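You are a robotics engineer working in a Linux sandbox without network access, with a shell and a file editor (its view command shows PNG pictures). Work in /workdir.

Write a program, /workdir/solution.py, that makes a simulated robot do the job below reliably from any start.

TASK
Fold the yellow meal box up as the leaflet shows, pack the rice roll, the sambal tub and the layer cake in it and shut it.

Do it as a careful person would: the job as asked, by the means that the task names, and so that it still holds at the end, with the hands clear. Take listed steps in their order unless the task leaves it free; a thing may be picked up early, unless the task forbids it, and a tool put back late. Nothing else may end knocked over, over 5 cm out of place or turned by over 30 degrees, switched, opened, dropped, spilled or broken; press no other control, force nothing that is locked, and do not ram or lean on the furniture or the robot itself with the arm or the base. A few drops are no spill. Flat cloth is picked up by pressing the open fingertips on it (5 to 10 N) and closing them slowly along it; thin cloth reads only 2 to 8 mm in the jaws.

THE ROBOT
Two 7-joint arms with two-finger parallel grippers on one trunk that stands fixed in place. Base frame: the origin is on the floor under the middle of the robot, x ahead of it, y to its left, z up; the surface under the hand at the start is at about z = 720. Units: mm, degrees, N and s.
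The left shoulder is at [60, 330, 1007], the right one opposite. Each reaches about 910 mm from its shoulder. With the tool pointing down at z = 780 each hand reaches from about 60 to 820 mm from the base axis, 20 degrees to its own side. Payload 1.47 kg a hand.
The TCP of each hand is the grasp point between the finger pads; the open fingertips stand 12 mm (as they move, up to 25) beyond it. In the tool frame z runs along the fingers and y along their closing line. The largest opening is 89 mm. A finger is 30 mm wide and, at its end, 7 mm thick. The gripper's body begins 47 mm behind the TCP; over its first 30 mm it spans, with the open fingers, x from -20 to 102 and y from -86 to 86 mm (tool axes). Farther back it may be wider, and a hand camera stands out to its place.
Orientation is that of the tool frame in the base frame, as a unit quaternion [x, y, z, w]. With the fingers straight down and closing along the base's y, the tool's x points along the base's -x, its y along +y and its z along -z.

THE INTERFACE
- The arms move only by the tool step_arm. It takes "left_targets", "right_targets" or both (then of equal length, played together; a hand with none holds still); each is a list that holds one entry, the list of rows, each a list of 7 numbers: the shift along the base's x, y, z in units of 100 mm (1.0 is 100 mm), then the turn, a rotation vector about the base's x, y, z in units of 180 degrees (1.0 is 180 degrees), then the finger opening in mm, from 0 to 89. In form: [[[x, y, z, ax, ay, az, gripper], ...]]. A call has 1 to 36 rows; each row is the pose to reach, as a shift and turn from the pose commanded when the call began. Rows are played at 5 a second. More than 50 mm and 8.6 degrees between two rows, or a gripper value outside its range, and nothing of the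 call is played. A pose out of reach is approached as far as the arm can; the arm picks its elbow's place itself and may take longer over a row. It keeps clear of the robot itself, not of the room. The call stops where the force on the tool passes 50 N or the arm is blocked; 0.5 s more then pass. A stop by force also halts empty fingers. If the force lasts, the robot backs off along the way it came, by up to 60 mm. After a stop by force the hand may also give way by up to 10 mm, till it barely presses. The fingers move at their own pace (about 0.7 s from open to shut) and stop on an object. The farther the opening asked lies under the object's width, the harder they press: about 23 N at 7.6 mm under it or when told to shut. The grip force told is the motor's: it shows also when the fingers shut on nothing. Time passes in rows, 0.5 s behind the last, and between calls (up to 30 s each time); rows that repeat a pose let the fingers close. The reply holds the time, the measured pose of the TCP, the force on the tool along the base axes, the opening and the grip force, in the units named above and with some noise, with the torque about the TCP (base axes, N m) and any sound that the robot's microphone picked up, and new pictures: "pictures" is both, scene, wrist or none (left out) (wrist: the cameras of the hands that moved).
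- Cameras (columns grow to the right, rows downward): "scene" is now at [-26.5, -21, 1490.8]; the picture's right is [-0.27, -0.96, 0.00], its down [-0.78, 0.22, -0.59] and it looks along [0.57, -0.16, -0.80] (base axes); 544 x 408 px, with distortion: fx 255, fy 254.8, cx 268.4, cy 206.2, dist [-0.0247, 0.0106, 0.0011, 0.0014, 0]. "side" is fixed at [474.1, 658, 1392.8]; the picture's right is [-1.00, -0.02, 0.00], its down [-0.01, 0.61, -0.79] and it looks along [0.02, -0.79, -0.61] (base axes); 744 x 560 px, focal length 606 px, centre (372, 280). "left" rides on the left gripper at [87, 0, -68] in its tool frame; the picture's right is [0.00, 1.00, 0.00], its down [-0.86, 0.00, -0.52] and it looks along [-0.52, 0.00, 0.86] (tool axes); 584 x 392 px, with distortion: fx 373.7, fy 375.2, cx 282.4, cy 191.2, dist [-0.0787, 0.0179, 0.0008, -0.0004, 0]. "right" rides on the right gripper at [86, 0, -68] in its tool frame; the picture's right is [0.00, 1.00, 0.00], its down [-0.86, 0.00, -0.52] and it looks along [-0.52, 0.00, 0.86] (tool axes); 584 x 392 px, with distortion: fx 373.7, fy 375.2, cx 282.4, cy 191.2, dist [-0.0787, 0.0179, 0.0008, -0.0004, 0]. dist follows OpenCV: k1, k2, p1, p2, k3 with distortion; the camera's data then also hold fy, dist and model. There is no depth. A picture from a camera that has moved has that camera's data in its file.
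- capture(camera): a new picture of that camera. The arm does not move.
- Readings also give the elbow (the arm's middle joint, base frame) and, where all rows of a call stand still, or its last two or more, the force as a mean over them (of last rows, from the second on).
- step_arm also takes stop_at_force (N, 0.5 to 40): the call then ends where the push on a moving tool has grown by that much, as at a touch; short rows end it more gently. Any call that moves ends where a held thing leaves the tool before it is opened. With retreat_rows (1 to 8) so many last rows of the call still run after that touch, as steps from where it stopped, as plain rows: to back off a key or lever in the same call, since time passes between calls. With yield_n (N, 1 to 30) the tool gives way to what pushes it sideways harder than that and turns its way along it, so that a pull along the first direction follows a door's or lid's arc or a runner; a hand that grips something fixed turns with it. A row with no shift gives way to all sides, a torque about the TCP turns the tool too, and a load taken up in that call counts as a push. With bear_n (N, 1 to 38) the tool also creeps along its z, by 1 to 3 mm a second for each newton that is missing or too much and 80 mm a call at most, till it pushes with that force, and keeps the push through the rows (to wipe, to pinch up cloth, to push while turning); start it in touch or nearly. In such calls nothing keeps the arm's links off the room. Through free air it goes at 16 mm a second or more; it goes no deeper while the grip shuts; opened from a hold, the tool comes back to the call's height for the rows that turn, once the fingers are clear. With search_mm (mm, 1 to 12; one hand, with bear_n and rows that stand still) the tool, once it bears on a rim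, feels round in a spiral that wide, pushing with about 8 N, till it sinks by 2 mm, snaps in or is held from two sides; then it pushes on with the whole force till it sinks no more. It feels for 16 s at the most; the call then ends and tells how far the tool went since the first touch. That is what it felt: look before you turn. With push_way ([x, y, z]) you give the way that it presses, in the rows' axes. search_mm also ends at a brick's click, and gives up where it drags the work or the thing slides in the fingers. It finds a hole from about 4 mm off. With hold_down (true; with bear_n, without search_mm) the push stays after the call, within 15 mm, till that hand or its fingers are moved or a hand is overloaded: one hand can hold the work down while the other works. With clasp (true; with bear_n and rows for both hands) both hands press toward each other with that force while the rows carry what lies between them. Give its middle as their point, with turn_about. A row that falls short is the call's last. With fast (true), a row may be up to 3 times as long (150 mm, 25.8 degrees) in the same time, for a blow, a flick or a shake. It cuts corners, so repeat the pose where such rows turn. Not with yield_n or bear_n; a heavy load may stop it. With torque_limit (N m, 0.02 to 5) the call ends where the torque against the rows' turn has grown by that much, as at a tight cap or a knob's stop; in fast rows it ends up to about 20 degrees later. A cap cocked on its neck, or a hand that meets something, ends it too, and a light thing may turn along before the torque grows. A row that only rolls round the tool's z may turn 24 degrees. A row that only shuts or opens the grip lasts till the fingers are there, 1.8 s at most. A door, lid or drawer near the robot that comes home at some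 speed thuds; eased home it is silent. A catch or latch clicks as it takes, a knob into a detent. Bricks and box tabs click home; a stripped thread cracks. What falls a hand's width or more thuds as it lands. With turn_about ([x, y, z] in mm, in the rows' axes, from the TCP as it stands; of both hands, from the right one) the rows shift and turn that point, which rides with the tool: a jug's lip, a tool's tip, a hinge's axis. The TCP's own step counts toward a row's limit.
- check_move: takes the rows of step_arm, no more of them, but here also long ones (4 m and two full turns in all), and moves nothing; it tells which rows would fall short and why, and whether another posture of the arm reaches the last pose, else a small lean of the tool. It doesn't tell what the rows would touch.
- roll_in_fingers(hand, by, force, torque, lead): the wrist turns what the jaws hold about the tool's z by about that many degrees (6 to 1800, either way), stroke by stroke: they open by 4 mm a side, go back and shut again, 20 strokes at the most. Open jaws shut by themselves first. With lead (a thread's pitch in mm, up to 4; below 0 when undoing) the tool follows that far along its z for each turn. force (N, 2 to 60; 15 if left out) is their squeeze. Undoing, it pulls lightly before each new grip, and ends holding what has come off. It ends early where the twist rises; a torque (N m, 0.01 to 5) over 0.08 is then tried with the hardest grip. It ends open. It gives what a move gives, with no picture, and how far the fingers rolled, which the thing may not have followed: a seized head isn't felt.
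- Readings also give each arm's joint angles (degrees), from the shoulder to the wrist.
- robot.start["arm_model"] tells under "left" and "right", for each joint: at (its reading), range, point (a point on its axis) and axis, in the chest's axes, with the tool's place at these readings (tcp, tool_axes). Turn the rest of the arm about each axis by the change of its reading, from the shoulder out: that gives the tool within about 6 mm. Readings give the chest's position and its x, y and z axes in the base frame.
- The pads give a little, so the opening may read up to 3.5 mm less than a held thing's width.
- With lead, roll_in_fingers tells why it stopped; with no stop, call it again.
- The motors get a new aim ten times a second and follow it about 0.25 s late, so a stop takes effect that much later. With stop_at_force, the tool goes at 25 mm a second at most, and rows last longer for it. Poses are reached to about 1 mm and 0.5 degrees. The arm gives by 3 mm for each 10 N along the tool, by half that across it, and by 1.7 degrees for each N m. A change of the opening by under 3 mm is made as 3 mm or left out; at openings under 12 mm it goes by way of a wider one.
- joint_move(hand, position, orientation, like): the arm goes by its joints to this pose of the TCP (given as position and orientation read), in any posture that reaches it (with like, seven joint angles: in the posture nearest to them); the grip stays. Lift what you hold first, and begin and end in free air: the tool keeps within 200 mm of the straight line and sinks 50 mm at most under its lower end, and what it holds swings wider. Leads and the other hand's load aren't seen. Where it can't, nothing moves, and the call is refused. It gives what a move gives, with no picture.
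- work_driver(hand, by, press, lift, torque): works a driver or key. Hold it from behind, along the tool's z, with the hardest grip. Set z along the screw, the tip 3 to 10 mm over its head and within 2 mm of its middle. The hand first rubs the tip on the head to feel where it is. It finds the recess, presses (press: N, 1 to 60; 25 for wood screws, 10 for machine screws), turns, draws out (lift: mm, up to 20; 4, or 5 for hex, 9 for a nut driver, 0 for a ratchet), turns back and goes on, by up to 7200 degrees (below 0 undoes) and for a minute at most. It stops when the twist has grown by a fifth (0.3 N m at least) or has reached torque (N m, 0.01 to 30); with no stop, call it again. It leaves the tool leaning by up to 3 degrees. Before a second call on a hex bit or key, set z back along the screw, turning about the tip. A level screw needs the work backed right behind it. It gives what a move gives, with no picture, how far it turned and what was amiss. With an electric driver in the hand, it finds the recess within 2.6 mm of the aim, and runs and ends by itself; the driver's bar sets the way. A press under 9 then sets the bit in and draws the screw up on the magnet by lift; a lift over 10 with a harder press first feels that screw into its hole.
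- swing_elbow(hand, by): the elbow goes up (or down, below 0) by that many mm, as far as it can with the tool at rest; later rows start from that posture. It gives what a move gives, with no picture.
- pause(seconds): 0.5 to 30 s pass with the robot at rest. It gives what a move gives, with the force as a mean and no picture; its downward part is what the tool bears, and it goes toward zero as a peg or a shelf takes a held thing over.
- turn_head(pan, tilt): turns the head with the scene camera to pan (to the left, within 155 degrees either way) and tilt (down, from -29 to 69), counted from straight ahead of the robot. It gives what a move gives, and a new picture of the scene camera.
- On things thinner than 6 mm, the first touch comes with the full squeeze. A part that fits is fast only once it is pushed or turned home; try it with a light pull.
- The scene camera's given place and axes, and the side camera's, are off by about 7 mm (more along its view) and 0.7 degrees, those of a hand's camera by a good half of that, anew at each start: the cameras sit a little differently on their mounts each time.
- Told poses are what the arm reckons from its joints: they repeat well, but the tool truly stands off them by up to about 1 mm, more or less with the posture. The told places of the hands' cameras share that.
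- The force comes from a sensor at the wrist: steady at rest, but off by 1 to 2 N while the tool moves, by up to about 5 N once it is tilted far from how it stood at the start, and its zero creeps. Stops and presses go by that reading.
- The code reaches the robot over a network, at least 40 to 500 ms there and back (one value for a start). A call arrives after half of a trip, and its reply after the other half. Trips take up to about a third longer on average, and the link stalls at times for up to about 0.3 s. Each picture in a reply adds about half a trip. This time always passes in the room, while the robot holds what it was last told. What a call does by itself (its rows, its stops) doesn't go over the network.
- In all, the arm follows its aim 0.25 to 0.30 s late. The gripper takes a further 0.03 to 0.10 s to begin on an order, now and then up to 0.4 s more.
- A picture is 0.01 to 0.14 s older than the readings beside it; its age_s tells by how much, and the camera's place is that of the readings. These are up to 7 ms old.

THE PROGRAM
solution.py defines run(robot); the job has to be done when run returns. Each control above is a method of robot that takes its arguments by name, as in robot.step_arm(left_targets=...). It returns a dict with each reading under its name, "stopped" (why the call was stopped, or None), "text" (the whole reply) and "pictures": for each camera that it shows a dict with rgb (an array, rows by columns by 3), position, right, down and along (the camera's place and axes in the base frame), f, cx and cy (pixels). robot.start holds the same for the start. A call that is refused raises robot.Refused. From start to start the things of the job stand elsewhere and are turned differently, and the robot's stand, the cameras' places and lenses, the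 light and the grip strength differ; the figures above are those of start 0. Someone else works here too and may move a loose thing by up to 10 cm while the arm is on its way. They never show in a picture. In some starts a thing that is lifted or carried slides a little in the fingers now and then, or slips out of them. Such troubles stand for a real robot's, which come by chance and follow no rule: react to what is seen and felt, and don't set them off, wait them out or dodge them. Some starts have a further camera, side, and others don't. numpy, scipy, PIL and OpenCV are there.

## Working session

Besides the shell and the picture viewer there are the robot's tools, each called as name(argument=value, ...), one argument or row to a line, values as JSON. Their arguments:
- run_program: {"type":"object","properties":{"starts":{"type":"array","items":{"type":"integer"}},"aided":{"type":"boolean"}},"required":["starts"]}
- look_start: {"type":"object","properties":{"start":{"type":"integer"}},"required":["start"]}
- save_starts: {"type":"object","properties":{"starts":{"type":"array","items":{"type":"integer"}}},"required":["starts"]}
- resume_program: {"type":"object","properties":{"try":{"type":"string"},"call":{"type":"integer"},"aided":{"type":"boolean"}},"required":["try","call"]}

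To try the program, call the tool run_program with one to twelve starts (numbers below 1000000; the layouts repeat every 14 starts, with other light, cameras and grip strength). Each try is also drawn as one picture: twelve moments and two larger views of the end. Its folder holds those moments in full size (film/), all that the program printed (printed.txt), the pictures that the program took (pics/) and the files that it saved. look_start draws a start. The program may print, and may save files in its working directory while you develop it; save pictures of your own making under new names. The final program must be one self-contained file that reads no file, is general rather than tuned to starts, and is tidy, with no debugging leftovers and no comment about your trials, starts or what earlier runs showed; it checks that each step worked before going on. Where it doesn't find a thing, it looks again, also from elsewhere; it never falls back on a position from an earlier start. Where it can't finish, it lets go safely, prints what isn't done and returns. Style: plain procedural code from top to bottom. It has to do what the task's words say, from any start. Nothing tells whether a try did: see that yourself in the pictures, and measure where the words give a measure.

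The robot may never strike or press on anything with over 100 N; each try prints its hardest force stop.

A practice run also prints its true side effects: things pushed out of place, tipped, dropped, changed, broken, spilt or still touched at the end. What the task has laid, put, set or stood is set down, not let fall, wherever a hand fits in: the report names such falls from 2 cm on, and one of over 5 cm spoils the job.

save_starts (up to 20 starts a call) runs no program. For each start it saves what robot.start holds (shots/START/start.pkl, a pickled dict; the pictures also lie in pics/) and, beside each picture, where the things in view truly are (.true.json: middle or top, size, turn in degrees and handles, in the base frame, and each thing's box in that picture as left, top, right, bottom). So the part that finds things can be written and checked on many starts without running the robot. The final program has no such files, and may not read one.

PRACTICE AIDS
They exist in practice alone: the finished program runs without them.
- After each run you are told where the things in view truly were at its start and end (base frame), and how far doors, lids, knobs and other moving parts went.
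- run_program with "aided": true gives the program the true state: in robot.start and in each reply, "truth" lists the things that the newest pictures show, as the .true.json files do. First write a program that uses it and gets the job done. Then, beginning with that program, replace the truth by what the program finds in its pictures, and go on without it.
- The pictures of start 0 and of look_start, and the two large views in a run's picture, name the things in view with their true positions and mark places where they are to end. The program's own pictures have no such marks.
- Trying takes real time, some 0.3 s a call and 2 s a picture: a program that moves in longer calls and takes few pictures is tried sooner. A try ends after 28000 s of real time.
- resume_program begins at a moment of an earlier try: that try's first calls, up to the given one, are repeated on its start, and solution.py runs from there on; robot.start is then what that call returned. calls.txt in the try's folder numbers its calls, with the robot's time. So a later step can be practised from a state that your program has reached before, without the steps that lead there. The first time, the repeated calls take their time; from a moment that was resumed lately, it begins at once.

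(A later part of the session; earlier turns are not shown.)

```bash
cd /workdir; cat src/a_motion.py src/b1_box.py
```

```text
"""Fold the meal box, pack the rice roll, the sambal tub and the layer cake in it, and shut it.

Box frame: origin on the table under the middle of the base, X across the sides, Y toward the lid.
A pose is (position, rotation matrix, opening) of a TCP in the base frame. Units: mm, degrees, N, s.
Card springs back to about 0.6 of the angle it was held at, so folds are overbent and then measured.
"""
import re
from contextlib import suppress
from itertools import product

import cv2
import numpy as np
from scipy.spatial.transform import Rotation

HANDS = ('left', 'right')
DOWN = np.diag([-1.0, 1.0, -1.0])
UP = np.array([0.0, 0.0, 1.0])
HOVER = 130          # height of the fingertips between jobs and for looking
NARROW = -15         # tool x of the narrow side of the fingers that faces away from the camera
FINGER = 6.5         # thickness of a finger
CARD = 3.0           # thickness of the card
# Give of the joints (rad per N mm) and of the tool (mm per N along and across it, rad per N mm).
JOINT_GIVE = np.array([0.37, 1.05, 2.1, 0.8, 0.5, 4.0, 28.0]) * 1e-6
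GIVE_ALONG, GIVE_ACROSS, GIVE_TWIST = 0.27, 0.137, 18e-6

STATE = {}           # robot, last reply, clicks heard, the hand that holds the box down
AIM = {}             # the pose last commanded to each hand
BOX = {}             # origin, yaw and fold angles of the box as last seen, and whether it is tipped onto its lid


class Trouble(Exception):
    """A step did not work."""


class Slipped(Trouble):
    """A thing left the fingers."""


# ---------------------------------------------------------------- geometry

def vec(*values):
    return np.array(values, float)


def sin(angle):
    return np.sin(np.radians(angle))


def cos(angle):
    return np.cos(np.radians(angle))


def heading(direction):
    return np.degrees(np.arctan2(direction[1], direction[0]))


def turn(axis, angle):
    return Rotation.from_rotvec(vec(*axis) * np.radians(angle)).as_matrix()


def down(yaw, lean=0):
    """Fingers down, the camera toward -X at yaw 0; the wrist leans toward -Y by lean."""
    return turn((1, 0, 0), lean) @ turn(UP, yaw) @ DOWN


def box_axes():
    return turn(UP, BOX['yaw'])


def finger_reach(opening):
    """How far the fingertips stand beyond the TCP; they ride on 55 mm links."""
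    return np.sqrt(55 ** 2 - (opening / 2 - 9) ** 2) - 30.04


def tip_pose(point, rotation, opening=0, x=0, y=0):
    """The pose that puts the point (x, y) of the fingertips' plane at a point of the box frame."""
    rotation = box_axes() @ rotation
    place = BOX['origin'] + box_axes() @ vec(*point)
    return place - rotation @ vec(x, y, finger_reach(opening)), rotation, opening


# ---------------------------------------------------------------- moving

def note(reply):
    """Keep a reply, and count the clicks heard in it."""
    STATE['reply'] = reply
    for line in reply['text'].splitlines():
        if 'heard' in line:
            STATE['clicks'] += line.count('click')
    return reply


def reading(hand, name):
    return np.array(STATE['reply'][f'{hand}_{name}'], float)


def measured(hand):
    return reading(hand, 'position'), Rotation.from_quat(reading(hand, 'orientation')).as_matrix()


def tip_height(hand):
    position, rotation = measured(hand)
    return (position + rotation[:, 2] * finger_reach(reading(hand, 'grip_width')))[2] - BOX['origin'][2]


def pause(seconds):
    note(STATE['robot'].pause(seconds=seconds))


def line(start, end, mm=40, rows=1):
    """The poses on the straight way between two poses, so many mm apart at most."""
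    spin = Rotation.from_matrix(end[1] @ start[1].T).as_rotvec()
    shift = end[0] - start[0]
    rows = int(np.ceil(max(rows, np.linalg.norm(shift) / mm, np.degrees(np.linalg.norm(spin)) / 8)))
    return [(start[0] + shift * t, Rotation.from_rotvec(spin * t).as_matrix() @ start[1], end[2])
            for t in np.arange(1, rows + 1) / rows]


def polyline(hand, way, mm):
    return [pose for start, end in zip([AIM[hand], *way], way) for pose in line(start, end, mm)]


def padded(paths):
    count = max(map(len, paths.values()))
    return {hand: path + path[-1:] * (count - len(path)) for hand, path in paths.items()}


def row(hand, pose):
    spin = Rotation.from_matrix(pose[1] @ AIM[hand][1].T).as_rotvec()
    return [float(value) for value in (*(pose[0] - AIM[hand][0]) / 100, *spin / np.pi, pose[2])]


def play(paths, **options):
    """Play lists of poses for one or both hands; tells whether a touch that was asked for ended it."""
    while paths := {hand: path for hand, path in paths.items() if path}:
        paths = padded(paths)
        targets = {f'{hand}_targets': [[row(hand, pose) for pose in path[:36]]] for hand, path in paths.items()}
        reply = note(STATE['robot'].step_arm(**targets, **options))
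        AIM.update({hand: path[:36][-1] for hand, path in paths.items()})
        why = reply['stopped'] or ('a pose is out of reach' if 'out of reach' in reply['text'] else '')
        if not why:
            paths = {hand: path[36:] for hand, path in paths.items()}
            continue
        # A stop leaves the hands commanded to where they are, so a pressing hand has eased off.
        wanted = dict(AIM)
        for hand in HANDS if reply['stopped'] else paths:
            AIM[hand] = (*measured(hand), AIM[hand][2])
        if 'held thing left' not in why:
            if 'stop_at_force' in options and reply['stopped']:
                return True
            raise Trouble(why)
        if STATE['carrying']:
            raise Slipped('it slipped out of the fingers')
        done = int(re.search(r'row (\d+)', why)[1]) - 1
        rest = {hand: paths[hand][done:] if hand in paths else [wanted[hand]] for hand in HANDS}
        back = padded({hand: line(AIM[hand], path[0], rows=4) for hand, path in rest.items()})
        paths = {hand: back[hand] + rest[hand][1:] for hand in HANDS}
    return False


def go(hand, *way, mm=40, **options):
    return play({hand: polyline(hand, way, mm)}, **options)


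def go_both(left, right, mm=40):
    play({'left': polyline('left', left, mm), 'right': polyline('right', right, mm)})


def raised(pose, by):
    return pose[0] + UP * by, pose[1], pose[2]


def grip(hand, opening):
    go(hand, (*AIM[hand][:2], opening))


def lean_and_yaw(hand, rotation):
    """Split a rotation into its lean from straight down and a yaw within the wrist's range."""
    axis = np.cross(-UP, rotation[:, 2])
    size = np.linalg.norm(axis)
    lean = axis / max(size, 1e-9) * np.arctan2(size, -rotation[2, 2])
    lowest = -45 if hand == 'left' else -5
    yaw = heading(-Rotation.from_rotvec(-lean).apply(rotation[:, 0]))
    return lean, (yaw - lowest) % 360 + lowest


def swing(hand, start, end):
    """Like line, but the wrist goes the way round that its range allows."""
    (lean0, yaw0), (lean1, yaw1) = lean_and_yaw(hand, start[1]), lean_and_yaw(hand, end[1])
    side = 1 if hand == 'left' else -1
    wound = 180 + heading(start[0] - (60, 330 * side, 0)) + side * reading(hand, 'joint angles')[6]
    yaw0 += 360 * round((wound - yaw0) / 360)
    angle = abs(yaw1 - yaw0) + np.degrees(np.linalg.norm(lean1 - lean0))
    rows = int(np.ceil(max(1, np.linalg.norm(end[0] - start[0]) / 45, angle / 8)))
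    return [(start[0] + (end[0] - start[0]) * t,
             Rotation.from_rotvec(lean0 + (lean1 - lean0) * t).as_matrix() @ down(yaw0 + (yaw1 - yaw0) * t),
             end[2]) for t in np.arange(1, rows + 1) / rows]


def keep_elbow_up(hand):
    """Swing an elbow that has drifted outward back up, away from the room's wall."""
    joints = reading(hand, 'joint angles')
    if abs(joints[1]) > 15 and abs(joints[2]) > 15:
        with suppress(STATE['robot'].Refused):
            note(STATE['robot'].swing_elbow(hand=hand, by=150))


def unwind(hand):
    """Turn back a shoulder that has wound itself half round, where it would soon meet its end stop."""
    joints, (position, rotation, _) = reading(hand, 'joint angles'), AIM[hand]
    if abs(joints[2]) > 90 and abs(joints[1]) > 10:
        like = vec((joints[0] + joints[2] + 180) % 360 - 180, -joints[1], 0, joints[3], 0, 60, joints[6])
        with suppress(STATE['robot'].Refused):
            note(STATE['robot'].joint_move(hand=hand, position=position.tolist(), like=like.tolist(),
                                           orientation=Rotation.from_matrix(rotation).as_quat().tolist()))


def travel(height=115, **goals):
    """Take hands to poses: up to a TCP height over the table, across and down."""
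    level = BOX['origin'][2] + height
    paths = {}
    for hand, goal in goals.items():
        start, end = (raised(pose, max(0, level - pose[0][2])) for pose in (AIM[hand], goal))
        across = swing(hand, start, end)
        wait = int(abs(goal[2] - start[2]) / 20 + 3) - len(across) if abs(goal[2] - start[2]) > 10 else 0
        paths[hand] = line(AIM[hand], start) + across + [end] * wait + line(end, goal)
    play(paths)
    for hand in goals:
        keep_elbow_up(hand)


def take_places(left, right):
    """Take both hands to poses in the air. They part first, and turn only while they are well apart."""
    middle = (left[0][1] + right[0][1]) / 2

    def apart(pose, side):
        position, rotation, opening = pose
        return position + vec(0, side * max(0, 165 - side * (position[1] - middle)), 0), rotation, opening

    lift_hands()
    go_both([apart(AIM['left'], 1)], [apart(AIM['right'], -1)])
    travel(left=apart(left, 1), right=apart(right, -1))
    for hand in HANDS:
        unwind(hand)
    go_both([left] * 2, [right] * 2)


def hover(x, y, yaw, opening=89, height=HOVER):
    return tip_pose((x, y, height), down(yaw), opening)


def jacobian(hand):
    """How the TCP shifts and turns for each joint's turn, in the arm's present posture."""
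    model = STATE['robot'].start['arm_model'][hand]
    rotation, shift, joints = np.eye(3), np.zeros(3), []
    for zero, point, axis, angle in zip(model['at'], model['point'], model['axis'], reading(hand, 'joint angles')):
        point, axis = rotation @ point + shift, rotation @ axis
        joints.append((point, axis))
        step = turn(axis, angle - zero)
        rotation, shift = step @ rotation, step @ (shift - point) + point
    tcp = rotation @ model['tcp'] + shift
    return np.array([[*np.cross(axis, tcp - point), *axis] for point, axis in joints]).T


def pushing(hand, pose, force, x=0, y=0):
    """The aim that ends at pose while the fingertips' point (x, y) pushes with a force in the box frame."""
    position, rotation, opening = pose
    load, along, arm = -box_axes() @ vec(*force), rotation[:, 2], jacobian(hand)
    torque = np.cross(rotation @ vec(x, y, finger_reach(opening)), load)
    give = arm @ (JOINT_GIVE * (arm.T @ np.r_[load, torque]))
    give += np.r_[GIVE_ACROSS * load + (GIVE_ALONG - GIVE_ACROSS) * along * (along @ load), GIVE_TWIST * torque]
    return position - give[:3], Rotation.from_rotvec(-give[3:]).as_matrix() @ rotation, opening


def holding(sideways=(0, 0, 0)):
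    """The aim of the hand that holds the box down, while it also pushes sideways."""
    hand, pose, force, corner = STATE['holder']
    return pushing(hand, pose, vec(*sideways) - UP * force, *corner)


def lid_rise():
    """How high the open lid's middle stands over the table; tipped onto its lid, the tray's is about as high."""
    return 150 * np.tan(np.radians(np.clip(BOX['angles']['back wall'] + BOX['angles']['lid'], 0, 45)))


def press(hand, point, yaw, force, lean=0):
    """Press the shut fingers on a point of the box and keep them there; on a raised lid, that tips the tray up."""
    rotation = down(yaw, lean)
    corner = vec(-15, -5) * np.sign(np.round(rotation[2, :2], 2))
    pose = tip_pose(point, rotation, 0, *corner)
    BOX['tipped'] = point[1] > PANELS['lid']['hinge'][1] and BOX['angles']['back wall'] > 10
    travel(height=HOVER + 20 + lid_rise() / 2, **{hand: raised(pose, 8 + BOX['tipped'] * lid_rise())})
    STATE['holder'] = hand, pose, force, corner
    go(hand, holding(), holding(), mm=5)
    if reading(hand, 'ft_force')[2] < force / 2:
        raise Trouble('the holding hand feels no box under it')


def lift_hands():
    """Take both hands straight up, well over the box, easing off a press first."""
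    level = max(BOX['origin'][2] + HOVER + 20, np.concatenate(panel_outlines(belief()))[:, 2].max() + 65)
    if STATE['holder']:
        hand, pose = STATE['holder'][:2]
        STATE['holder'] = None
        go(hand, raised(pose, 10 + BOX['tipped'] * lid_rise()), mm=8)
    go_both(*([raised(AIM[hand], max(0, level - AIM[hand][0][2]))] for hand in HANDS))


# ---------------------------------------------------------------- the box as a model

def blank_panels():
    """The convex panels of the flat blank, parents first: parent, way out from the crease, and outline."""
    def mirrored(*half):
        return [*half, *((-x, y) for x, y in half[::-1])]

    shapes = {
        'base': (None, (0, 1), mirrored((91.5, -76.5), (91.5, 76.5))),
        'front wall': ('base', (0, -1), mirrored((92.3, -76.5), (92.3, -134.6))),
        'wall top': ('front wall', (0, -1), mirrored((88.8, -134.6), (88.8, -141.5))),
        'inner wall': ('wall top', (0, -1), mirrored((88.8, -141.5), (86, -196.8))),
        'back wall': ('base', (0, 1), mirrored((92.3, 76.5), (92.3, 135))),
        'lid': ('back wall', (0, 1), mirrored((87.5, 135), (87.5, 277.7))),
        'lid flap': ('lid', (0, 1), mirrored((82.5, 277.7), (70.7, 328))),
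    }
    wing = vec((87.5, 141), (103.5, 147.2), (116, 160.1), (126.8, 176.2), (137, 196.5), (137, 252.2), (87.5, 271.8))
    ear = vec((95.3, 0), (95.3, 59.2), (137.5, 59.2), (147.5, 39.5), (147.5, 0))
    for side, x in (('left', -1), ('right', 1)):
        shapes[f'{side} lid wing'] = 'lid', (x, 0), wing * (x, 1)
        shapes[f'{side} side'] = 'base', (x, 0), vec((91.5, -73.3), (149.5, -73.3), (149.5, 75), (91.5, 75)) * (x, 1)
        for end, y, crease in (('front', -1, -73.3), ('back', 1, 75)):
            shapes[f'{side} {end} ear'] = f'{side} side', (0, y), ear * (x, y) + (0, crease)
    panels = {}
    for name, (parent, outward, outline) in shapes.items():
        outline, outward = np.array(outline, float), vec(*outward)
        reach = outline @ outward
        middle = outline[reach == reach.max()].mean(0)
        normals = (np.roll(outline, -1, 0) - outline)[:, ::-1] * (1, -1)
        normals *= np.sign(normals[0] @ (outline[0] - outline.mean(0))) / np.linalg.norm(normals, axis=1)[:, None]
        panels[name] = dict(parent=parent, outward=vec(*outward, 0), length=np.ptp(reach), outline=outline,
                            hinge=vec(*(middle - outward * np.ptp(reach)), CARD / 2),
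                            normals=normals, limits=(normals * outline).sum(1))
    return panels


def within(panel, points):
    return (points @ panel['normals'].T <= panel['limits']).all(-1)


def rim_points():
    """Points all round each panel: its number, the place, the way out, and whether the card is cut there."""
    rim = []
    for number, panel in enumerate(PANELS.values()):
        for start, end, normal in zip(panel['outline'], np.roll(panel['outline'], -1, 0), panel['normals']):
            count = max(1, int(np.linalg.norm(end - start) / 4))
            for point in start + np.outer(np.arange(0.5, count) / count, end - start):
                cut = not any(within(other, point + normal) for other in PANELS.values())
                on_tab = point[1] < -196 and 30 < abs(point[0]) < 70
                if not on_tab:
                    rim.append((number, (*point, CARD / 2), (*normal, 0), cut))
    return dict(zip(('panel', 'point', 'outward', 'cut'), map(np.array, zip(*rim))))


PANELS = blank_panels()
RIM = rim_points()
PLACE = {'x': 10, 'y': 10, 'yaw': 4}
MOUNT = {(camera, axis): 0.0 for camera in (*HANDS, 'scene') for axis in range(6)}
MOUNT_PLAY = {(hand, axis): 4 if axis < 3 else 0.4 for hand in HANDS for axis in range(6)}


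def belief():
    """What is known of the box and of how the cameras sit, as one set of numbers to be fitted."""
    return {'x': BOX['origin'][0], 'y': BOX['origin'][1], 'yaw': BOX['yaw'], 'tipped': BOX['tipped'],
            **BOX['angles'], **MOUNT}


def panel_frames(guess):
    """Rotations and shifts that take each panel from the flat blank to the base frame."""
    frames = {None: (turn(UP, guess['yaw']), vec(guess['x'], guess['y'], BOX['origin'][2]))}
    for name, panel in PANELS.items():
        rotation, shift = frames[panel['parent']]
        folded = rotation @ turn((panel['outward'][1], -panel['outward'][0], 0), guess[name])
        frames[name] = folded, shift + (rotation - folded) @ panel['hinge']
    rotations, shifts = (np.array([frames[name][part] for name in PANELS]) for part in (0, 1))
    if not guess['tipped']:
        return rotations, shifts
    # With the tray tipped up, it is the lid that lies as in the flat blank.
    back = frames[None][0] @ frames['lid'][0].T
    return back @ rotations, (shifts - frames['lid'][1]) @ back.T + frames[None][1]


def panel_outlines(guess):
    return [np.c_[panel['outline'], np.full(len(panel['outline']), CARD / 2)] @ rotation.T + shift
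            for panel, rotation, shift in zip(PANELS.values(), *panel_frames(guess))]


# ---------------------------------------------------------------- seeing

def square(size):
    return np.ones((size, size), np.uint8)


def view_of(camera, picture):
    """A picture freed of distortion, with how yellow it is and where black fingers hide things."""
    lens = np.array([[picture['f'], 0, picture['cx']], [0, picture.get('fy', picture['f']), picture['cy']], [0, 0, 1]])
    rgb = cv2.undistort(np.asarray(picture['rgb'], np.float32), lens, vec(*picture.get('dist', (0, 0, 0, 0))))
    rgb = cv2.GaussianBlur(rgb, (0, 0), 0.6)
    warm, blue = rgb[..., :2].min(-1), rgb[..., 2]
    yellow = warm - blue > 0.3 * (warm + blue) + 8
    black = cv2.morphologyEx(np.uint8(~yellow & (rgb.max(-1) < 62)), cv2.MORPH_OPEN, square(9))
    return dict(camera=camera, lens=lens, rgb=rgb, position=vec(*picture['position']),
                axes=np.array([picture[name] for name in ('right', 'down', 'along')], float),
                yellowness=warm - blue, yellow=yellow, black=black > 0)


def take(camera):
    return view_of(camera, STATE['robot'].capture(camera=camera)['pictures'][camera])


def eye_of(view, guess):
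    """The camera's place, and the matrix that takes directions to pixels."""
    mount = vec(*(guess[view['camera'], axis] for axis in range(6)))
    return view['position'] + mount[:3] @ view['axes'], view['lens'] @ turn(mount[3:], 1) @ view['axes']


def project(eye, points):
    seen = (points - eye[0]) @ eye[1].T
    return seen[..., :2] / np.maximum(seen[..., 2:], 20)


def rays(eye, pixels):
    return np.c_[pixels, np.ones(len(pixels))] @ np.linalg.inv(eye[1]).T


def on_level(view, pixels, height):
    eye = eye_of(view, MOUNT)
    ways = rays(eye, pixels)
    return eye[0] + ways * (BOX['origin'][2] + height - eye[0][2]) / ways[:, 2:]


def sample(image, pixels):
    pixels = np.float32(pixels)
    return cv2.remap(np.float32(image), pixels[..., 0], pixels[..., 1], cv2.INTER_LINEAR, None, cv2.BORDER_REPLICATE)


def covered(eye, polygons, shape, scale):
    """The pixels that convex polygons cover in a picture made smaller by a scale."""
    mask = np.zeros(shape, np.uint8)
    for polygon in polygons:
        cv2.fillConvexPoly(mask, np.int32(((project(eye, polygon) + 0.5) / scale - 0.5) * 8), 1, shift=3)
    return mask > 0


def climb(merit, guess, steps, halvings):
    """Change the numbers named in steps as long as the merit grows, by ever smaller steps."""
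    best = merit(guess)
    for share in 0.5 ** np.arange(halvings):
        for _ in range(12):
            trials = [{**guess, key: guess[key] + by * steps[key]} for key in steps for by in (-share, share)]
            merits = list(map(merit, trials))
            if max(merits) <= best:
                break
            best, guess = max(merits), trials[np.argmax(merits)]
    return guess


def area_merit(views, scale):
    """A function that tells how well a guess covers the yellow in the pictures, and nothing else."""
    weights = [cv2.resize(np.where(view['yellow'], 1.0, -0.6 * ~view['black']), None, fx=1 / scale, fy=1 / scale,
                          interpolation=cv2.INTER_AREA) for view in views]

    def merit(guess):
        outlines = panel_outlines(guess)
        return sum(weight[covered(eye_of(view, guess), outlines, weight.shape, scale)].sum()
                   for view, weight in zip(views, weights)) * scale ** 2

    return merit


def rim_places(eye, frames):
    """The rim points on the faces that the camera sees, and the panels' normals there."""
    rotations, shifts = (part[RIM['panel']] for part in frames)
    points, normals = np.einsum('nij,nj->ni', rotations, RIM['point']) + shifts, rotations[:, :, 2]
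    return points + normals * np.sign(((eye[0] - points) * normals).sum(1))[:, None] * CARD / 2, normals


def panel_depths(eye, frames, pixels):
    """For each panel, how far from the camera the pixels' rays meet it."""
    depths = []
    for panel, rotation, shift in zip(PANELS.values(), *frames):
        start, ways = (eye[0] - shift) @ rotation, rays(eye, pixels) @ rotation
        depth = (CARD * (start[2] > CARD / 2) - start[2]) / (ways[:, 2] + 1e-12)
        depths.append(np.where((depth > 0) & within(panel, start[:2] + ways[:, :2] * depth[:, None]), depth, np.inf))
    return np.array(depths)


def find_edges(view, guess, reach, left_out=()):
    """Where the yellow ends near the rim points that should show as edges.

    Gives the points' numbers, their pixels, their way out in the picture, how many pixels farther out
    the edge lies, and whether there is one.
    """
    eye, frames = eye_of(view, guess), panel_frames(guess)
    points, normals = rim_places(eye, frames)
    outward = np.einsum('nij,nj->ni', frames[0][RIM['panel']], RIM['outward'])
    pixels = project(eye, points)
    ways = (project(eye, points + np.cross(normals, outward)) - pixels)[:, ::-1] * (1, -1)
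    ways *= np.sign(((project(eye, points + outward) - pixels) * ways).sum(1))[:, None]
    ways /= np.linalg.norm(ways, axis=1)[:, None] + 1e-9
    sight = (eye[0] - points) / np.linalg.norm(eye[0] - points, axis=1)[:, None]
    inner, outer = (panel_depths(eye, frames, pixels + ways * by) for by in (-3, 4))
    own = inner[RIM['panel'], np.arange(len(points))]
    # An edge shows against the room, or against other panels where its dark cut faces the camera.
    shows = np.isinf(outer.min(0)) | RIM['cut'] & ((sight * outward).sum(1) > 0.4)
    shows &= abs((sight * normals).sum(1)) > 0.22
    shows &= np.isfinite(own) & (own <= inner.min(0)) & (outer.min(0) > own - 6)
    shows &= ((pixels > 6) & (pixels < vec(*view['yellow'].shape[::-1]) - 7)).all(1)
    shows &= sample(view['black'], (pixels - ways * 4)[:, None])[:, 0] == 0
    shows &= ~np.isin(RIM['panel'], [list(PANELS).index(name) for name in left_out])
    numbers, offsets = np.flatnonzero(shows), np.arange(-reach - 1.5, reach + 1.6, 0.5)
    profile, yellow = (sample(view[image], pixels[:, None] + ways[:, None] * offsets[:, None])[shows]
                       for image in ('yellowness', 'yellow'))
    drop, each = profile[:, :-4] - profile[:, 4:], np.arange(len(numbers))
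    at = np.argmax(drop[:, 1:-1] * (1 - 0.5 * (offsets[3:-3] / reach) ** 2), 1) + 1
    before, peak, after = (drop[each, at + by] for by in (-1, 0, 1))
    fine = np.clip((before - after) / np.minimum(before + after - 2 * peak, -1e-6) / 4, -0.5, 0.5)
    found = (peak > 0.22 * profile[each, at] + 4) & (profile[each, at] > 25)
    found |= yellow[each, at - 1] - yellow[each, at + 5] > 0.5
    return numbers, pixels[shows], ways[shows], offsets[at + 2] + fine, found


def edge_count(views, guess, slack, left_out=()):
    """How many rim points have an edge where the guess puts them, and how many should."""
    edges = [find_edges(view, guess, slack + 2, left_out) for view in views]
    met = [found & (abs(off) < slack) for *_, off, found in edges]
    return sum(map(np.sum, met)), sum(map(len, met))


def fit_edges(views, guess, spreads, left_out=()):
    """Change the numbers named in spreads, by about so much at most, till the rim lies on the edges."""
    def misses(trial):
        frames, gaps = panel_frames(trial), []
        for view, (numbers, pixels, ways, off, found) in zip(views, edges):
            eye = eye_of(view, trial)
            shifts = project(eye, rim_places(eye, frames)[0][numbers]) - pixels
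            gaps.append(((shifts * ways).sum(1) - off)[found])
        return np.concatenate(gaps)

    first, prior = guess, 2 / vec(*spreads.values()) ** 2
    for reach in (12, 8, 5, 3, 3):
        edges = [find_edges(view, guess, reach, left_out) for view in views]
        miss = misses(guess)
        slopes = np.array([(misses({**guess, key: guess[key] + 0.01}) - miss) / 0.01 for key in spreads])
        drift, step = vec(*(guess[key] - first[key] for key in spreads)), np.zeros(len(spreads))
        for _ in range(6):
            weighted = slopes / (1 + ((miss + step @ slopes) * 4 / reach) ** 2)
            step = -np.linalg.solve(weighted @ slopes.T + np.diag(prior), weighted @ miss + prior * drift)
        guess = {**guess, **{key: guess[key] + change for key, change in zip(spreads, step)}}
    return guess
```

```bash
cd /workdir; cat src/b2_look.py src/b3_food.py; sed -n 1,300p src/c_steps.py
```

```text
def believe(guess):
    """Keep a fitted guess; tells how far the box is from where it was thought to be."""
    shift = np.hypot(guess['x'] - BOX['origin'][0], guess['y'] - BOX['origin'][1])
    shift += 2 * abs((guess['yaw'] - BOX['yaw'] + 180) % 360 - 180)
    BOX.update(origin=vec(guess['x'], guess['y'], BOX['origin'][2]), yaw=(guess['yaw'] + 180) % 360 - 180,
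               tipped=guess['tipped'], angles={name: guess[name] for name in PANELS})
    return shift


def blobs(mask, least):
    """The pixels of each connected patch of a mask, largest first."""
    _, labels, stats, _ = cv2.connectedComponentsWithStats(np.uint8(mask))
    return [np.argwhere(labels == label)[:, ::-1] for label in np.argsort(-stats[:, 4])
            if label and stats[label, 4] >= least]


def box_from_afar(view):
    """The box's rough place in a picture that shows most of it, or None."""
    yaws = BOX['yaw'] + np.arange(-30, 31, 15) if STATE['calibrated'] else range(-180, 180, 15)
    for pixels in blobs(view['yellow'], 800)[:2]:
        merit, middle = area_merit([view], 2), on_level(view, pixels, CARD).mean(0)
        guesses = []
        for yaw, tipped in product(yaws, {False, BOX['tipped']}):
            guess = {**belief(), 'x': 0, 'y': 0, 'yaw': yaw, 'tipped': tipped}
            x, y, _ = middle - np.concatenate(panel_outlines(guess)).mean(0)
            guesses.append({**guess, 'x': x, 'y': y})
        best = max((climb(merit, guess, {'x': 24, 'y': 24, 'yaw': 8}, 4) for guess in sorted(guesses, key=merit)[-8:]),
                   key=merit)
        cover = covered(eye_of(view, best), panel_outlines(best), view['yellow'].shape, 1)
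        if cover[pixels[:, 1], pixels[:, 0]].mean() > 0.88 and view['yellow'][cover].mean() > 0.6:
            return best
    return None


def find_box():
    """Find the box with the head camera; if it does not show, take the hands aside and turn the head."""
    guess = box_from_afar(take('scene'))
    for pan, tilt in ((0, 55), (-25, 50), (25, 50)):
        if guess is None:
            take_places(*((vec(560, y, BOX['origin'][2] + 280), down(180), 89) for y in (400, -310)))
            note(STATE['robot'].turn_head(pan=pan, tilt=tilt))
            guess = box_from_afar(take('scene'))
    if guess is None:
        raise Trouble('the box is nowhere to be seen')
    believe(guess)


def fit_box(views, guess, moved):
    """Fit the box's place, sweep each moved panel through its range, then fit all of that together."""
    area = area_merit(views, 4)
    unsure = [name for name in PANELS if {name, PANELS[name]['parent']} & set(moved)]
    spreads = PLACE if STATE['calibrated'] else {**PLACE, **MOUNT_PLAY}
    guess = fit_edges(views, guess, spreads, unsure)
    for index, name in enumerate(moved):
        def merit(trial):
            met, due = edge_count(views, trial, 2.5, list(moved)[index + 1:])
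            return met - 0.4 * (due - met) + area(trial) / 150 - abs(trial[name] - moved[name]) / 20

        guess = max(({**guess, name: angle} for angle in np.arange(-72.0, 170, 3)), key=merit)
    return fit_edges(views, guess, {**spreads, **dict.fromkeys(moved, 3)})


def locate(views, moved):
    """The box as the pictures show it: near where it was, or else wherever the yellow has gone or rocked to."""
    def support(trial):
        met, due = edge_count(views, trial, 3)
        return met / max(due, 50)

    guess = {**belief(), **moved}
    best = fit_box(views, guess, moved)
    for tipped in {False, guess['tipped']} if support(best) < 0.85 else ():
        area = area_merit(views, 4)
        starts = [{**guess, 'x': guess['x'] + x, 'y': guess['y'] + y, 'yaw': guess['yaw'] + yaw, 'tipped': tipped}
                  for x in (-70, 0, 70) for y in (-70, 0, 70) for yaw in (-20, 0, 20)]
        rough = max((climb(area, start, {'x': 24, 'y': 24, 'yaw': 8}, 5) for start in sorted(starts, key=area)[-5:]),
                    key=area)
        best = max(best, fit_box(views, rough, moved), key=support)
    if support(best) < 0.5:
        raise Trouble('the box does not look as it should')
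    return best


def look(*hands, moved=None):
    """See the box from the hands. moved names panels that were folded, with the angles to be expected."""
    return believe(locate([take(hand) for hand in hands], moved or {}))


def solid(*layers):
    """The corners of a solid that is given as rectangles: half length, half width, height."""
    return vec(*((x * length, y * width, z) for length, width, z in layers for x in (-1, 1) for y in (-1, 1)))


# For each food: its size, how far the jaws close under its width, how high over its foot the fingertips take it,
# its place in the box, the shape of the part that has its colour, and how well a patch has to match that.
FOODS = {
    'rice roll': dict(length=90, width=39, squeeze=5, height=4, place=(-32, 0), match=0.78,
                      shape=solid((35, 12, 1), (35, 19.5, 8), (45, 10, 8), (45, 10, 21), (35, 19.5, 21), (35, 11, 29))),
    'sambal tub': dict(length=47, width=47, squeeze=4, height=12, place=(33, 38), match=0.87,
                       shape=vec(*((19.7 * cos(angle), 19.7 * sin(angle), 28) for angle in range(0, 360, 15)))),
    'layer cake': dict(length=60, width=36, squeeze=4, height=6, place=(33, -24), match=0.72,
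                       shape=solid((30, 18, 25), (30, 18, 28))),
}
SEEN = {}            # where each food was last seen: the middle of its foot, and its yaw


def food_patches(view):
    """For each food, the patches of pixels that have its colour: green leaf, red lid, pink icing.

    Glare pales the foods and the steel tray mirrors them, so each colour is sought at several strengths.
    """
    def opened(mask, size):
        return cv2.morphologyEx(np.uint8(mask), cv2.MORPH_OPEN, square(size))

    def patches(masks):
        return [pixels for mask in masks for pixels in blobs(mask, 200)[:5]]

    red, green, blue = view['rgb'].transpose(2, 0, 1)
    tone = (blue - green) / np.maximum(red - green, 1)
    reds = [(red > green * (1 + more) + 30 * more + 3) & (tone > -0.3) for more in (0.38, 0.16, 0.07)]
    greenish = (green > 1.02 * red) & (cv2.dilate(np.uint8(reds[0]), square(7)) == 0)
    greens = [greenish & (2 * green - red - blue > more * (2 * green + 6)) for more in (0.24, 0.11)]
    return {'rice roll': patches(cv2.morphologyEx(opened(mask, 3), cv2.MORPH_CLOSE, square(19)) for mask in greens),
            'sambal tub': [pixels for pixels in patches(opened(mask, 3) for mask in reds)
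                           if np.median(tone[pixels[:, 1], pixels[:, 0]]) < 0.05],
            'layer cake': patches(opened(mask & (tone > 0.04), 7) for mask in reds)}


def fit_food(view, pixels, shape):
    """Lay a shape over a patch of pixels; gives how well they match, its place and its yaw."""
    def merit(guess):
        points = shape @ turn(UP, guess['yaw']).T + (guess['x'], guess['y'], foot)
        outline = cv2.convexHull(np.float32(project(eye, points)))
        common = cv2.intersectConvexConvex(outline, patch)[0]
        return common / (cv2.contourArea(outline) + cv2.contourArea(patch) - common)

    eye, foot = eye_of(view, MOUNT), BOX['origin'][2] + CARD
    patch = cv2.convexHull(np.float32(np.concatenate([pixels - 0.4, pixels + 0.4])))
    x, y, _ = on_level(view, patch[:, 0], CARD + shape[:, 2].mean()).mean(0)
    rough = max(({'x': x, 'y': y, 'yaw': yaw} for yaw in range(0, 180, 15)), key=merit)
    best = climb(merit, rough, {'x': 4, 'y': 4, 'yaw': 6}, 5)
    return merit(best), vec(best['x'], best['y'], foot), best['yaw']


def foods_in(view):
    """The foods that a picture shows on the table or in the box; they are also kept in SEEN."""
    found = {}
    for name, patches in food_patches(view).items():
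        fits = [fit_food(view, pixels, FOODS[name]['shape']) for pixels in patches]
        fits = [fit for fit in fits if fit[0] > FOODS[name]['match'] and 280 < fit[1][0] < 820 and abs(fit[1][1]) < 780]
        if fits:
            found[name] = max(fits, key=lambda fit: fit[0])[1:]
    SEEN.update(found)
    return found

# ---------------------------------------------------------------- folding

WORK_YAW = -14


def work_place():
    """Where both hands reach all round the box: first round its base, then, farther right, round its lid."""
    return vec(503, min(45, STATE['first y'] + 235) - 105 * STATE['locked'], BOX['origin'][2])


def astray(slack=1.0):
    return np.linalg.norm(work_place() - BOX['origin']) > 10 * slack or abs(WORK_YAW - BOX['yaw']) > 2.5 * slack


def drag_spots():
    """Two places on the blank's middle line, as far apart as they can be while they stay well on the table."""
    def safe(along):
        places = (origin[:2] + along * vec(-sin(yaw), cos(yaw))
                  for origin, yaw in ((BOX['origin'], BOX['yaw']), (work_place(), WORK_YAW)))
        return all(410 < x < 690 and y < STATE['first y'] + 380 for x, y in places)

    return {'left': next(filter(safe, (300, 250, 215, 185, 150)), 105),
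            'right': next(filter(safe, (-170, -105, -50)), -20)}


def slide_blank():
    """Slide the blank to its work place with two fingertips, which also tell the table's height."""
    def tips(height):
        return {hand: tip_pose((0, spots[hand], height), down(yaw - BOX['yaw']))
                for hand, yaw in zip(HANDS, (255, 75))}

    def pressed():
        return {hand: pushing(hand, pose, (0, 0, -10)) for hand, pose in tips(CARD).items()}

    for _ in range(10):
        spots = drag_spots()
        take_places(**tips(HOVER + 40))
        if look('right', 'left') > 25:
            continue
        if STATE['touched'] and not astray():
            return
        if not STATE['touched']:
            go('right', tips(25)['right'])
            if not go('right', tips(-20)['right'], mm=5, stop_at_force=4):
                raise Trouble('the fingers feel no table under the blank')
            BOX['origin'][2] += tip_height('right') - CARD
        origin, yaw = BOX['origin'].copy(), BOX['yaw']
        shift, spin = work_place() - origin, (WORK_YAW - yaw + 180) % 360 - 180
        go_both(*([pose] for pose in tips(12).values()))
        go_both(*([pose] * 2 for pose in pressed().values()), mm=5)
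        origin[2] += np.mean([tip_height(hand) for hand in HANDS]) - CARD
        STATE['touched'] = True
        paths = {hand: [] for hand in HANDS}
        # The fingertips creep a little on the card, so they go a little farther than it has to.
        for share in np.linspace(0, 1.1, int(max(np.linalg.norm(shift) / 15, abs(spin) / 4)) + 3):
            BOX.update(origin=origin + shift * share, yaw=yaw + spin * share)
            for hand, pose in pressed().items():
                paths[hand].append(pose)
        play(paths, stop_at_force=25)
        BOX.update(origin=origin + shift, yaw=yaw + spin)
        go_both(*([raised(AIM[hand], 25)] for hand in HANDS))
    raise Trouble('the blank does not come to its place')


def draw_box():
    """Take the box by its locked front wall, set it on its base and draw it to its work place."""
    def wall(opening, tilt=0):
        crease = PANELS['back wall']['hinge']
        return tip_pose(crease + turn((1, 0, 0), -tilt) @ (vec(0, -73, 50) - crease) - UP * 12, down(180), opening)

    for _ in range(6):
        take_places(hover(0, 200, 270, 89, 210), hover(70, -55, 180, 89, HOVER + BOX['tipped'] * lid_rise() * 0.8))
        if look('right', 'left') > 25:
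            continue
        if not astray() and not BOX['tipped']:
            return
        tilt = BOX['tipped'] * BOX['angles']['back wall']
        astride = wall(36 + tilt / 4, tilt)
        go('right', *[raised(astride, 70)] * 4)
        if go('right', astride, mm=20, stop_at_force=5):
            raise Trouble('the fingers do not get round the front wall')
        go('right', *[wall(14 + by * 0.55, by) for by in np.arange(tilt, 0, -2)], wall(6))
        BOX.update(origin=work_place(), yaw=WORK_YAW)
        go('right', wall(6), wall(6), mm=15)
        go('right', wall(36))
    raise Trouble('the box does not come along')


def keep_in_place():
    if astray(2.2):
        (draw_box if STATE['locked'] else slide_blank)()


def lay_out_blank():
    find_box()
    STATE.setdefault('first y', BOX['origin'][1])
    slide_blank()


def calibrate_cameras():
    """See the flat blank from several sides with each hand's camera, to learn how the cameras sit."""
    views = []
    keep_in_place()
    for left, right in (((0, 290, 270, 89, 170), (0, -150, 90, 89, 170)),
                        ((110, 230, 180, 89, 130), (-130, -90, 360, 89, 120)),
                        ((-130, 200, 0, 89, 190), (120, -70, 180, 89, 190))):
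        take_places(hover(*left), hover(*right))
        views += [take(hand) for hand in HANDS]
    guess = locate(views, {})
    believe(guess)
    MOUNT.update({key: guess[key] for key in MOUNT})
    STATE['calibrated'] = True


def hold_box(hand, look_pose, point, yaw, force, lean=0, panels=()):
    """Hold the box down with the other hand, and see from the working hand how it and some panels stand."""
    other = HANDS[hand == 'left']
    for _ in range(5):
        keep_in_place()
        places = {hand: hover(*look_pose), other: hover(point[0], point[1] - 320 * sin(lean), yaw, 0)}
        take_places(**{key: raised(pose, lid_rise() * 0.8) for key, pose in places.items()})
        if look(hand, moved={name: BOX['angles'][name] for name in panels}) > 25 or astray(2.2):
            continue
        press(other, (*point, CARD), yaw, force, lean)
        go(hand, places[hand])
        if look(hand) < 8:
            return
    raise Trouble('the box does not lie still')


def edge_pose(name, along, height, lean=0):
    """The narrow side of the fingers faces a panel's free edge, at a place measured from its hinge."""
    hinge, outward = PANELS[name]['hinge'], PANELS[name]['outward']
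    rotation = turn(np.cross(UP, outward), lean) @ down(heading(-outward))
    return tip_pose((*(hinge + outward * along)[:2], height), rotation, x=NARROW)


def crack(hand, name, length, squeeze, angle, lift, seconds=0):
    """Press against the edge of a flat panel and carry it up by friction, so that it stays ajar."""
    outward, holder = PANELS[name]['outward'], STATE['holder'][0]

    def edge(along, height, force):
        return pushing(hand, edge_pose(name, along, height), force, NARROW)

    def raised_edge(by):
        radial, normal = outward * cos(by) + UP * sin(by), UP * cos(by) - outward * sin(by)
        return edge(length * cos(by) + 1.5 * sin(by), floor + length * sin(by) + 1.5 * (1 - cos(by)),
                    normal * lift * min(1, by / 12) - radial * squeeze)

    def push():
        return (reading(hand, 'ft_force') - free) @ box_axes() @ outward

    travel(**{hand: edge_pose(name, length + 8, 8)})
    free = reading(hand, 'ft_force')
    go(hand, *[edge(length + 6, 0, -UP * 3)] * 2, edge(length + 1, 0, -UP * 3), mm=4)
    floor = max(0, tip_height(hand))
    forces = (2, squeeze / 2, squeeze, squeeze)
    play({hand: [edge(length, floor, -outward * force - UP * 2) for force in forces],
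          holder: [holding(outward * force * 0.45) for force in forces]})
    # The arm gives about 1 mm for 2 N, so the push tells where the edge truly is.
    length += np.clip((push() - squeeze) / 2, -3, 1)
    go(hand, *map(raised_edge, [*np.linspace(0, angle, 6), *[angle] * (seconds * 5)]))
    felt, top = push(), length * sin(angle)
    play({hand: [raised_edge(angle * 0.7), edge_pose(name, length - 3, top * 0.4),
                 edge_pose(name, length + 6, top * 0.3), edge_pose(name, length + 8, 3)],
          holder: [holding(outward * force * 0.45) for force in (squeeze, squeeze / 2, 0, 0)]})
    if felt < squeeze / 5:
        raise Trouble(f'the {name} slid off the fingers')


def bend(hand, name, length, angle, radius, seconds):
    """Push a panel that stands ajar up and over to an angle, hold it there and let it spring back."""
    outward = PANELS[name]['outward']

    def arc(by):
        pose = edge_pose(name, radius * cos(by) + 1.5 * sin(by), 1.5 + radius * sin(by) - 1.5 * cos(by),
                         np.clip((by - 90) / 2, 0, 15))
        return pushing(hand, pose, (UP * cos(by) - outward * sin(by)) * np.interp(by, (135, 150), (4, 9)), NARROW)

    way = [edge_pose(name, length + 8, 2), edge_pose(name, length + 1, 2)]
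    for by, force, drop in ((10, 4, 10), (16, 7, 11), (23, 8, 11), (30, 8, 11), (40, 7, 12), (50, 5, 15),
                            (62, 4, 19), (75, 4, 21)):
        pose = edge_pose(name, length * cos(by) + 1.5 * sin(by), max(2, 1.5 + length * sin(by) - drop))
        if by < angle + 10:
            way.append(pushing(hand, pose, UP - outward * force, NARROW))
    go(hand, *way, mm=6)
    go(hand, *map(arc, np.linspace(min(90, angle - 10), angle, 9)), mm=8)
    pause(seconds)
    clear = 15 if angle > 120 else 45
    go(hand, *map(arc, np.arange(angle, 89, -15)), edge_pose(name, clear, radius),
       edge_pose(name, clear + 10, radius + 30), mm=15)


def fold_up(name, hand, look_pose, holder, angle, seconds, least):
    """Crease a flat panel until it stands at the least angle by itself.

    holder is the other hand's spot, yaw and lean; the panel is first held at the angle for so many seconds.
    """
    length, ears = PANELS[name]['length'], [ear for ear in PANELS if PANELS[ear]['parent'] == name]
    for _ in range(4):
        hold_box(hand, look_pose, holder[:2], holder[2], 28, holder[3], [name, *ears])
        if BOX['angles'][name] < 6:
            crack(hand, name, length, 16, 30, 4)
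        else:
            travel(**{hand: edge_pose(name, length + 8, 8)})
        bend(hand, name, length, angle, length * 0.79, seconds)
        travel(**{hand: hover(*look_pose)})
        look(hand, moved={name: least + 3, **dict.fromkeys(ears, -30)})
        if BOX['angles'][name] >= least:
            return
        angle = min(angle + np.clip((least + 2 - BOX['angles'][name]) / 0.6, 3, 8), 165)
    raise Trouble(f'the {name} springs back')


def fold_ear(hand, name, yaw, squeeze):
    """Push an ear round with the fingers, then close the jaws over the ear and its side."""
    side, end = np.sign(PANELS[name]['hinge'][:2])

    def pad(inward, beyond, opening=68, height=22, rotation=down(yaw)):
        """The inner finger's pad, at a place measured from the ear's crease."""
        return tip_pose((side * (91.5 - inward), end * (73.3 + beyond), height), rotation, opening,
                        y=-side * np.sign(rotation[0, 1]) * opening / 2)

    # A push high up would tip the side over, and the ear's tip would dig into the card below it.
    # So the shut fingers begin with their narrow side, leaning to meet the ear at its very foot.
    first = [pad(inward, beyond, 0, 7, down(180, -lean * end)) for inward, beyond, lean in
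             ((-67, 38, 0), (-22, 40, 0), (-12, 46, 12), (4, 44, 12), (15, 37, 12), (24, 27, 12))]
    travel(**{hand: first[0]})
    if go(hand, *first, pad(34, 27, 0), pad(35, 26, 16), pad(37, 25, 34), pad(39, 24, 51), *[pad(42, 22)] * 2,
          pad(42, 0), pad(36, -14), pad(30, -20, 52), mm=8, stop_at_force=12):
        go(hand, (AIM[hand][0] + UP * 70, AIM[hand][1], min(reading(hand, 'grip_width'), 68)), mm=15)
        raise Trouble(f'the {name} jams')
    for opening, beyond in ((33, -20), (squeeze, -25)):
        go(hand, *[pad(opening - 2, beyond, opening)] * 2)
    pause(5)
    # On the way out the outer finger sets the side upright again.
    go(hand, *[pad(43 + squeeze / 2, -25, 89)] * 4, *[pad(90.5, -25, 89, 40)] * 3, pad(83, -25, 89, 42), mm=8)
    go(hand, pad(83, -25, 89, 95), mm=20)


def fold_ears(end):
    """Fold in both ears at the front or at the back, each until it stands square by itself."""
    hand, yaw, sign = ('right', 90, -1) if end == 'front' else ('left', 270, 1)
    look_pose, ears = (0, sign * 150, yaw), [f'right {end} ear', f'left {end} ear']
    hold = hand, look_pose, (0, -sign * 103), 360 - yaw, 15
    hold_box(*hold, panels=ears)
    for name in ears:
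        for squeeze in (21, 17, 14):
            if BOX['angles'][name] < 88:
                fold_ear(hand, name, yaw, squeeze)
                travel(**{hand: hover(*look_pose)})
                if look(hand, moved={name: 91}) > 12:
                    hold_box(*hold)
        if BOX['angles'][name] < 84:
            raise Trouble(f'the {name} springs back')


def lock_front():
    """Raise the front wall, roll the inner wall over the ears and work its tabs into their slots."""
    hand = 'right'

    def pad(y, height, lean, opening, behind=0):
        """The leading finger's pad, or its back, at a place; the other finger follows on the outside."""
        return tip_pose((0, y, height), down(180, lean), opening, y=-opening / 2 - behind)

    def pinch(y, height, lean, opening):
        go(hand, *[(*pad(y, height, lean, opening)[:2], 0)] * 3, mm=6)

    hold_box(hand, (0, -175, 90), (0, 70), 270, 20, lean=-6)
    if BOX['angles']['front wall'] < 6:
        crack(hand, 'front wall', 120, 10, 35, 2.3, seconds=2)
    travel(right=pad(-215, 10, 30, 0, FINGER))
    go(hand, pad(-195, 10, 30, 0, FINGER),
       *[pad(-76.5 - 103 * cos(by) - 1.5 * sin(by), 1.5 + 103 * sin(by), 30, 0, FINGER)
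         for by in (8, 15, 22, 30, 40, 50, 60, 70, 80)], mm=12)
    go(hand, *[pad(-92, 104, 25, 54, FINGER)] * 2, pad(-78, 106, 25, 54, FINGER), mm=12)
    go(hand, *[pad(-74 + 46 * sin(by), 63 + 44 * cos(by), 25 - by / 9, 54, FINGER) for by in range(15, 91, 15)], mm=8)
    pause(4)
    for opening, height, lean in ((54, 62, 18), (53, 51, 18), (49, 40, 16), (40, 27, 12), (32, 20, 6), (26, 16, 0)):
        go(hand, *[pad(-78.5 + opening * cos(lean), height, lean, opening)] * 3, mm=6)
    for opening, height, lean in ((23, 16, 0), (20, 17, 3), (18, 18, 6), (15, 19, 8), (10, 17, 0)):
        pinch(opening - 78.5, height, lean, opening)
    # Rocking the pinch lifts the tabs off the base and then pushes the wall's foot over the slots.
    for _ in range(4):
        for opening, height, lean in ((11, 17, -2), (11, 17, -4), (12, 17, -6),
                                      (13, 17, -8), (11, 16, -2), (10, 14, 0)):
            pinch(-68.5, height, lean, opening)
        if STATE['clicks'] >= 2:
            break
        for opening, height, lean in ((11, 18, 4), (12, 19, 8), (10, 17, 0)):
            pinch(opening - 78.5, height, lean, opening)
    go(hand, *[pad(-53, 20, 0, 40)] * 3, pad(-53, 100, 0, 40), mm=20)
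    BOX['angles'].update(dict.fromkeys(('front wall', 'wall top', 'inner wall'), 90))
    if STATE['clicks'] < 2:
        raise Trouble('the tabs did not click into their slots')
    take_places(hover(0, 120, 270), hover(0, -120, 90))
    look('left', 'right')
    press(hand, (0, -73, 61), 90, 25)
    pause(5)
```

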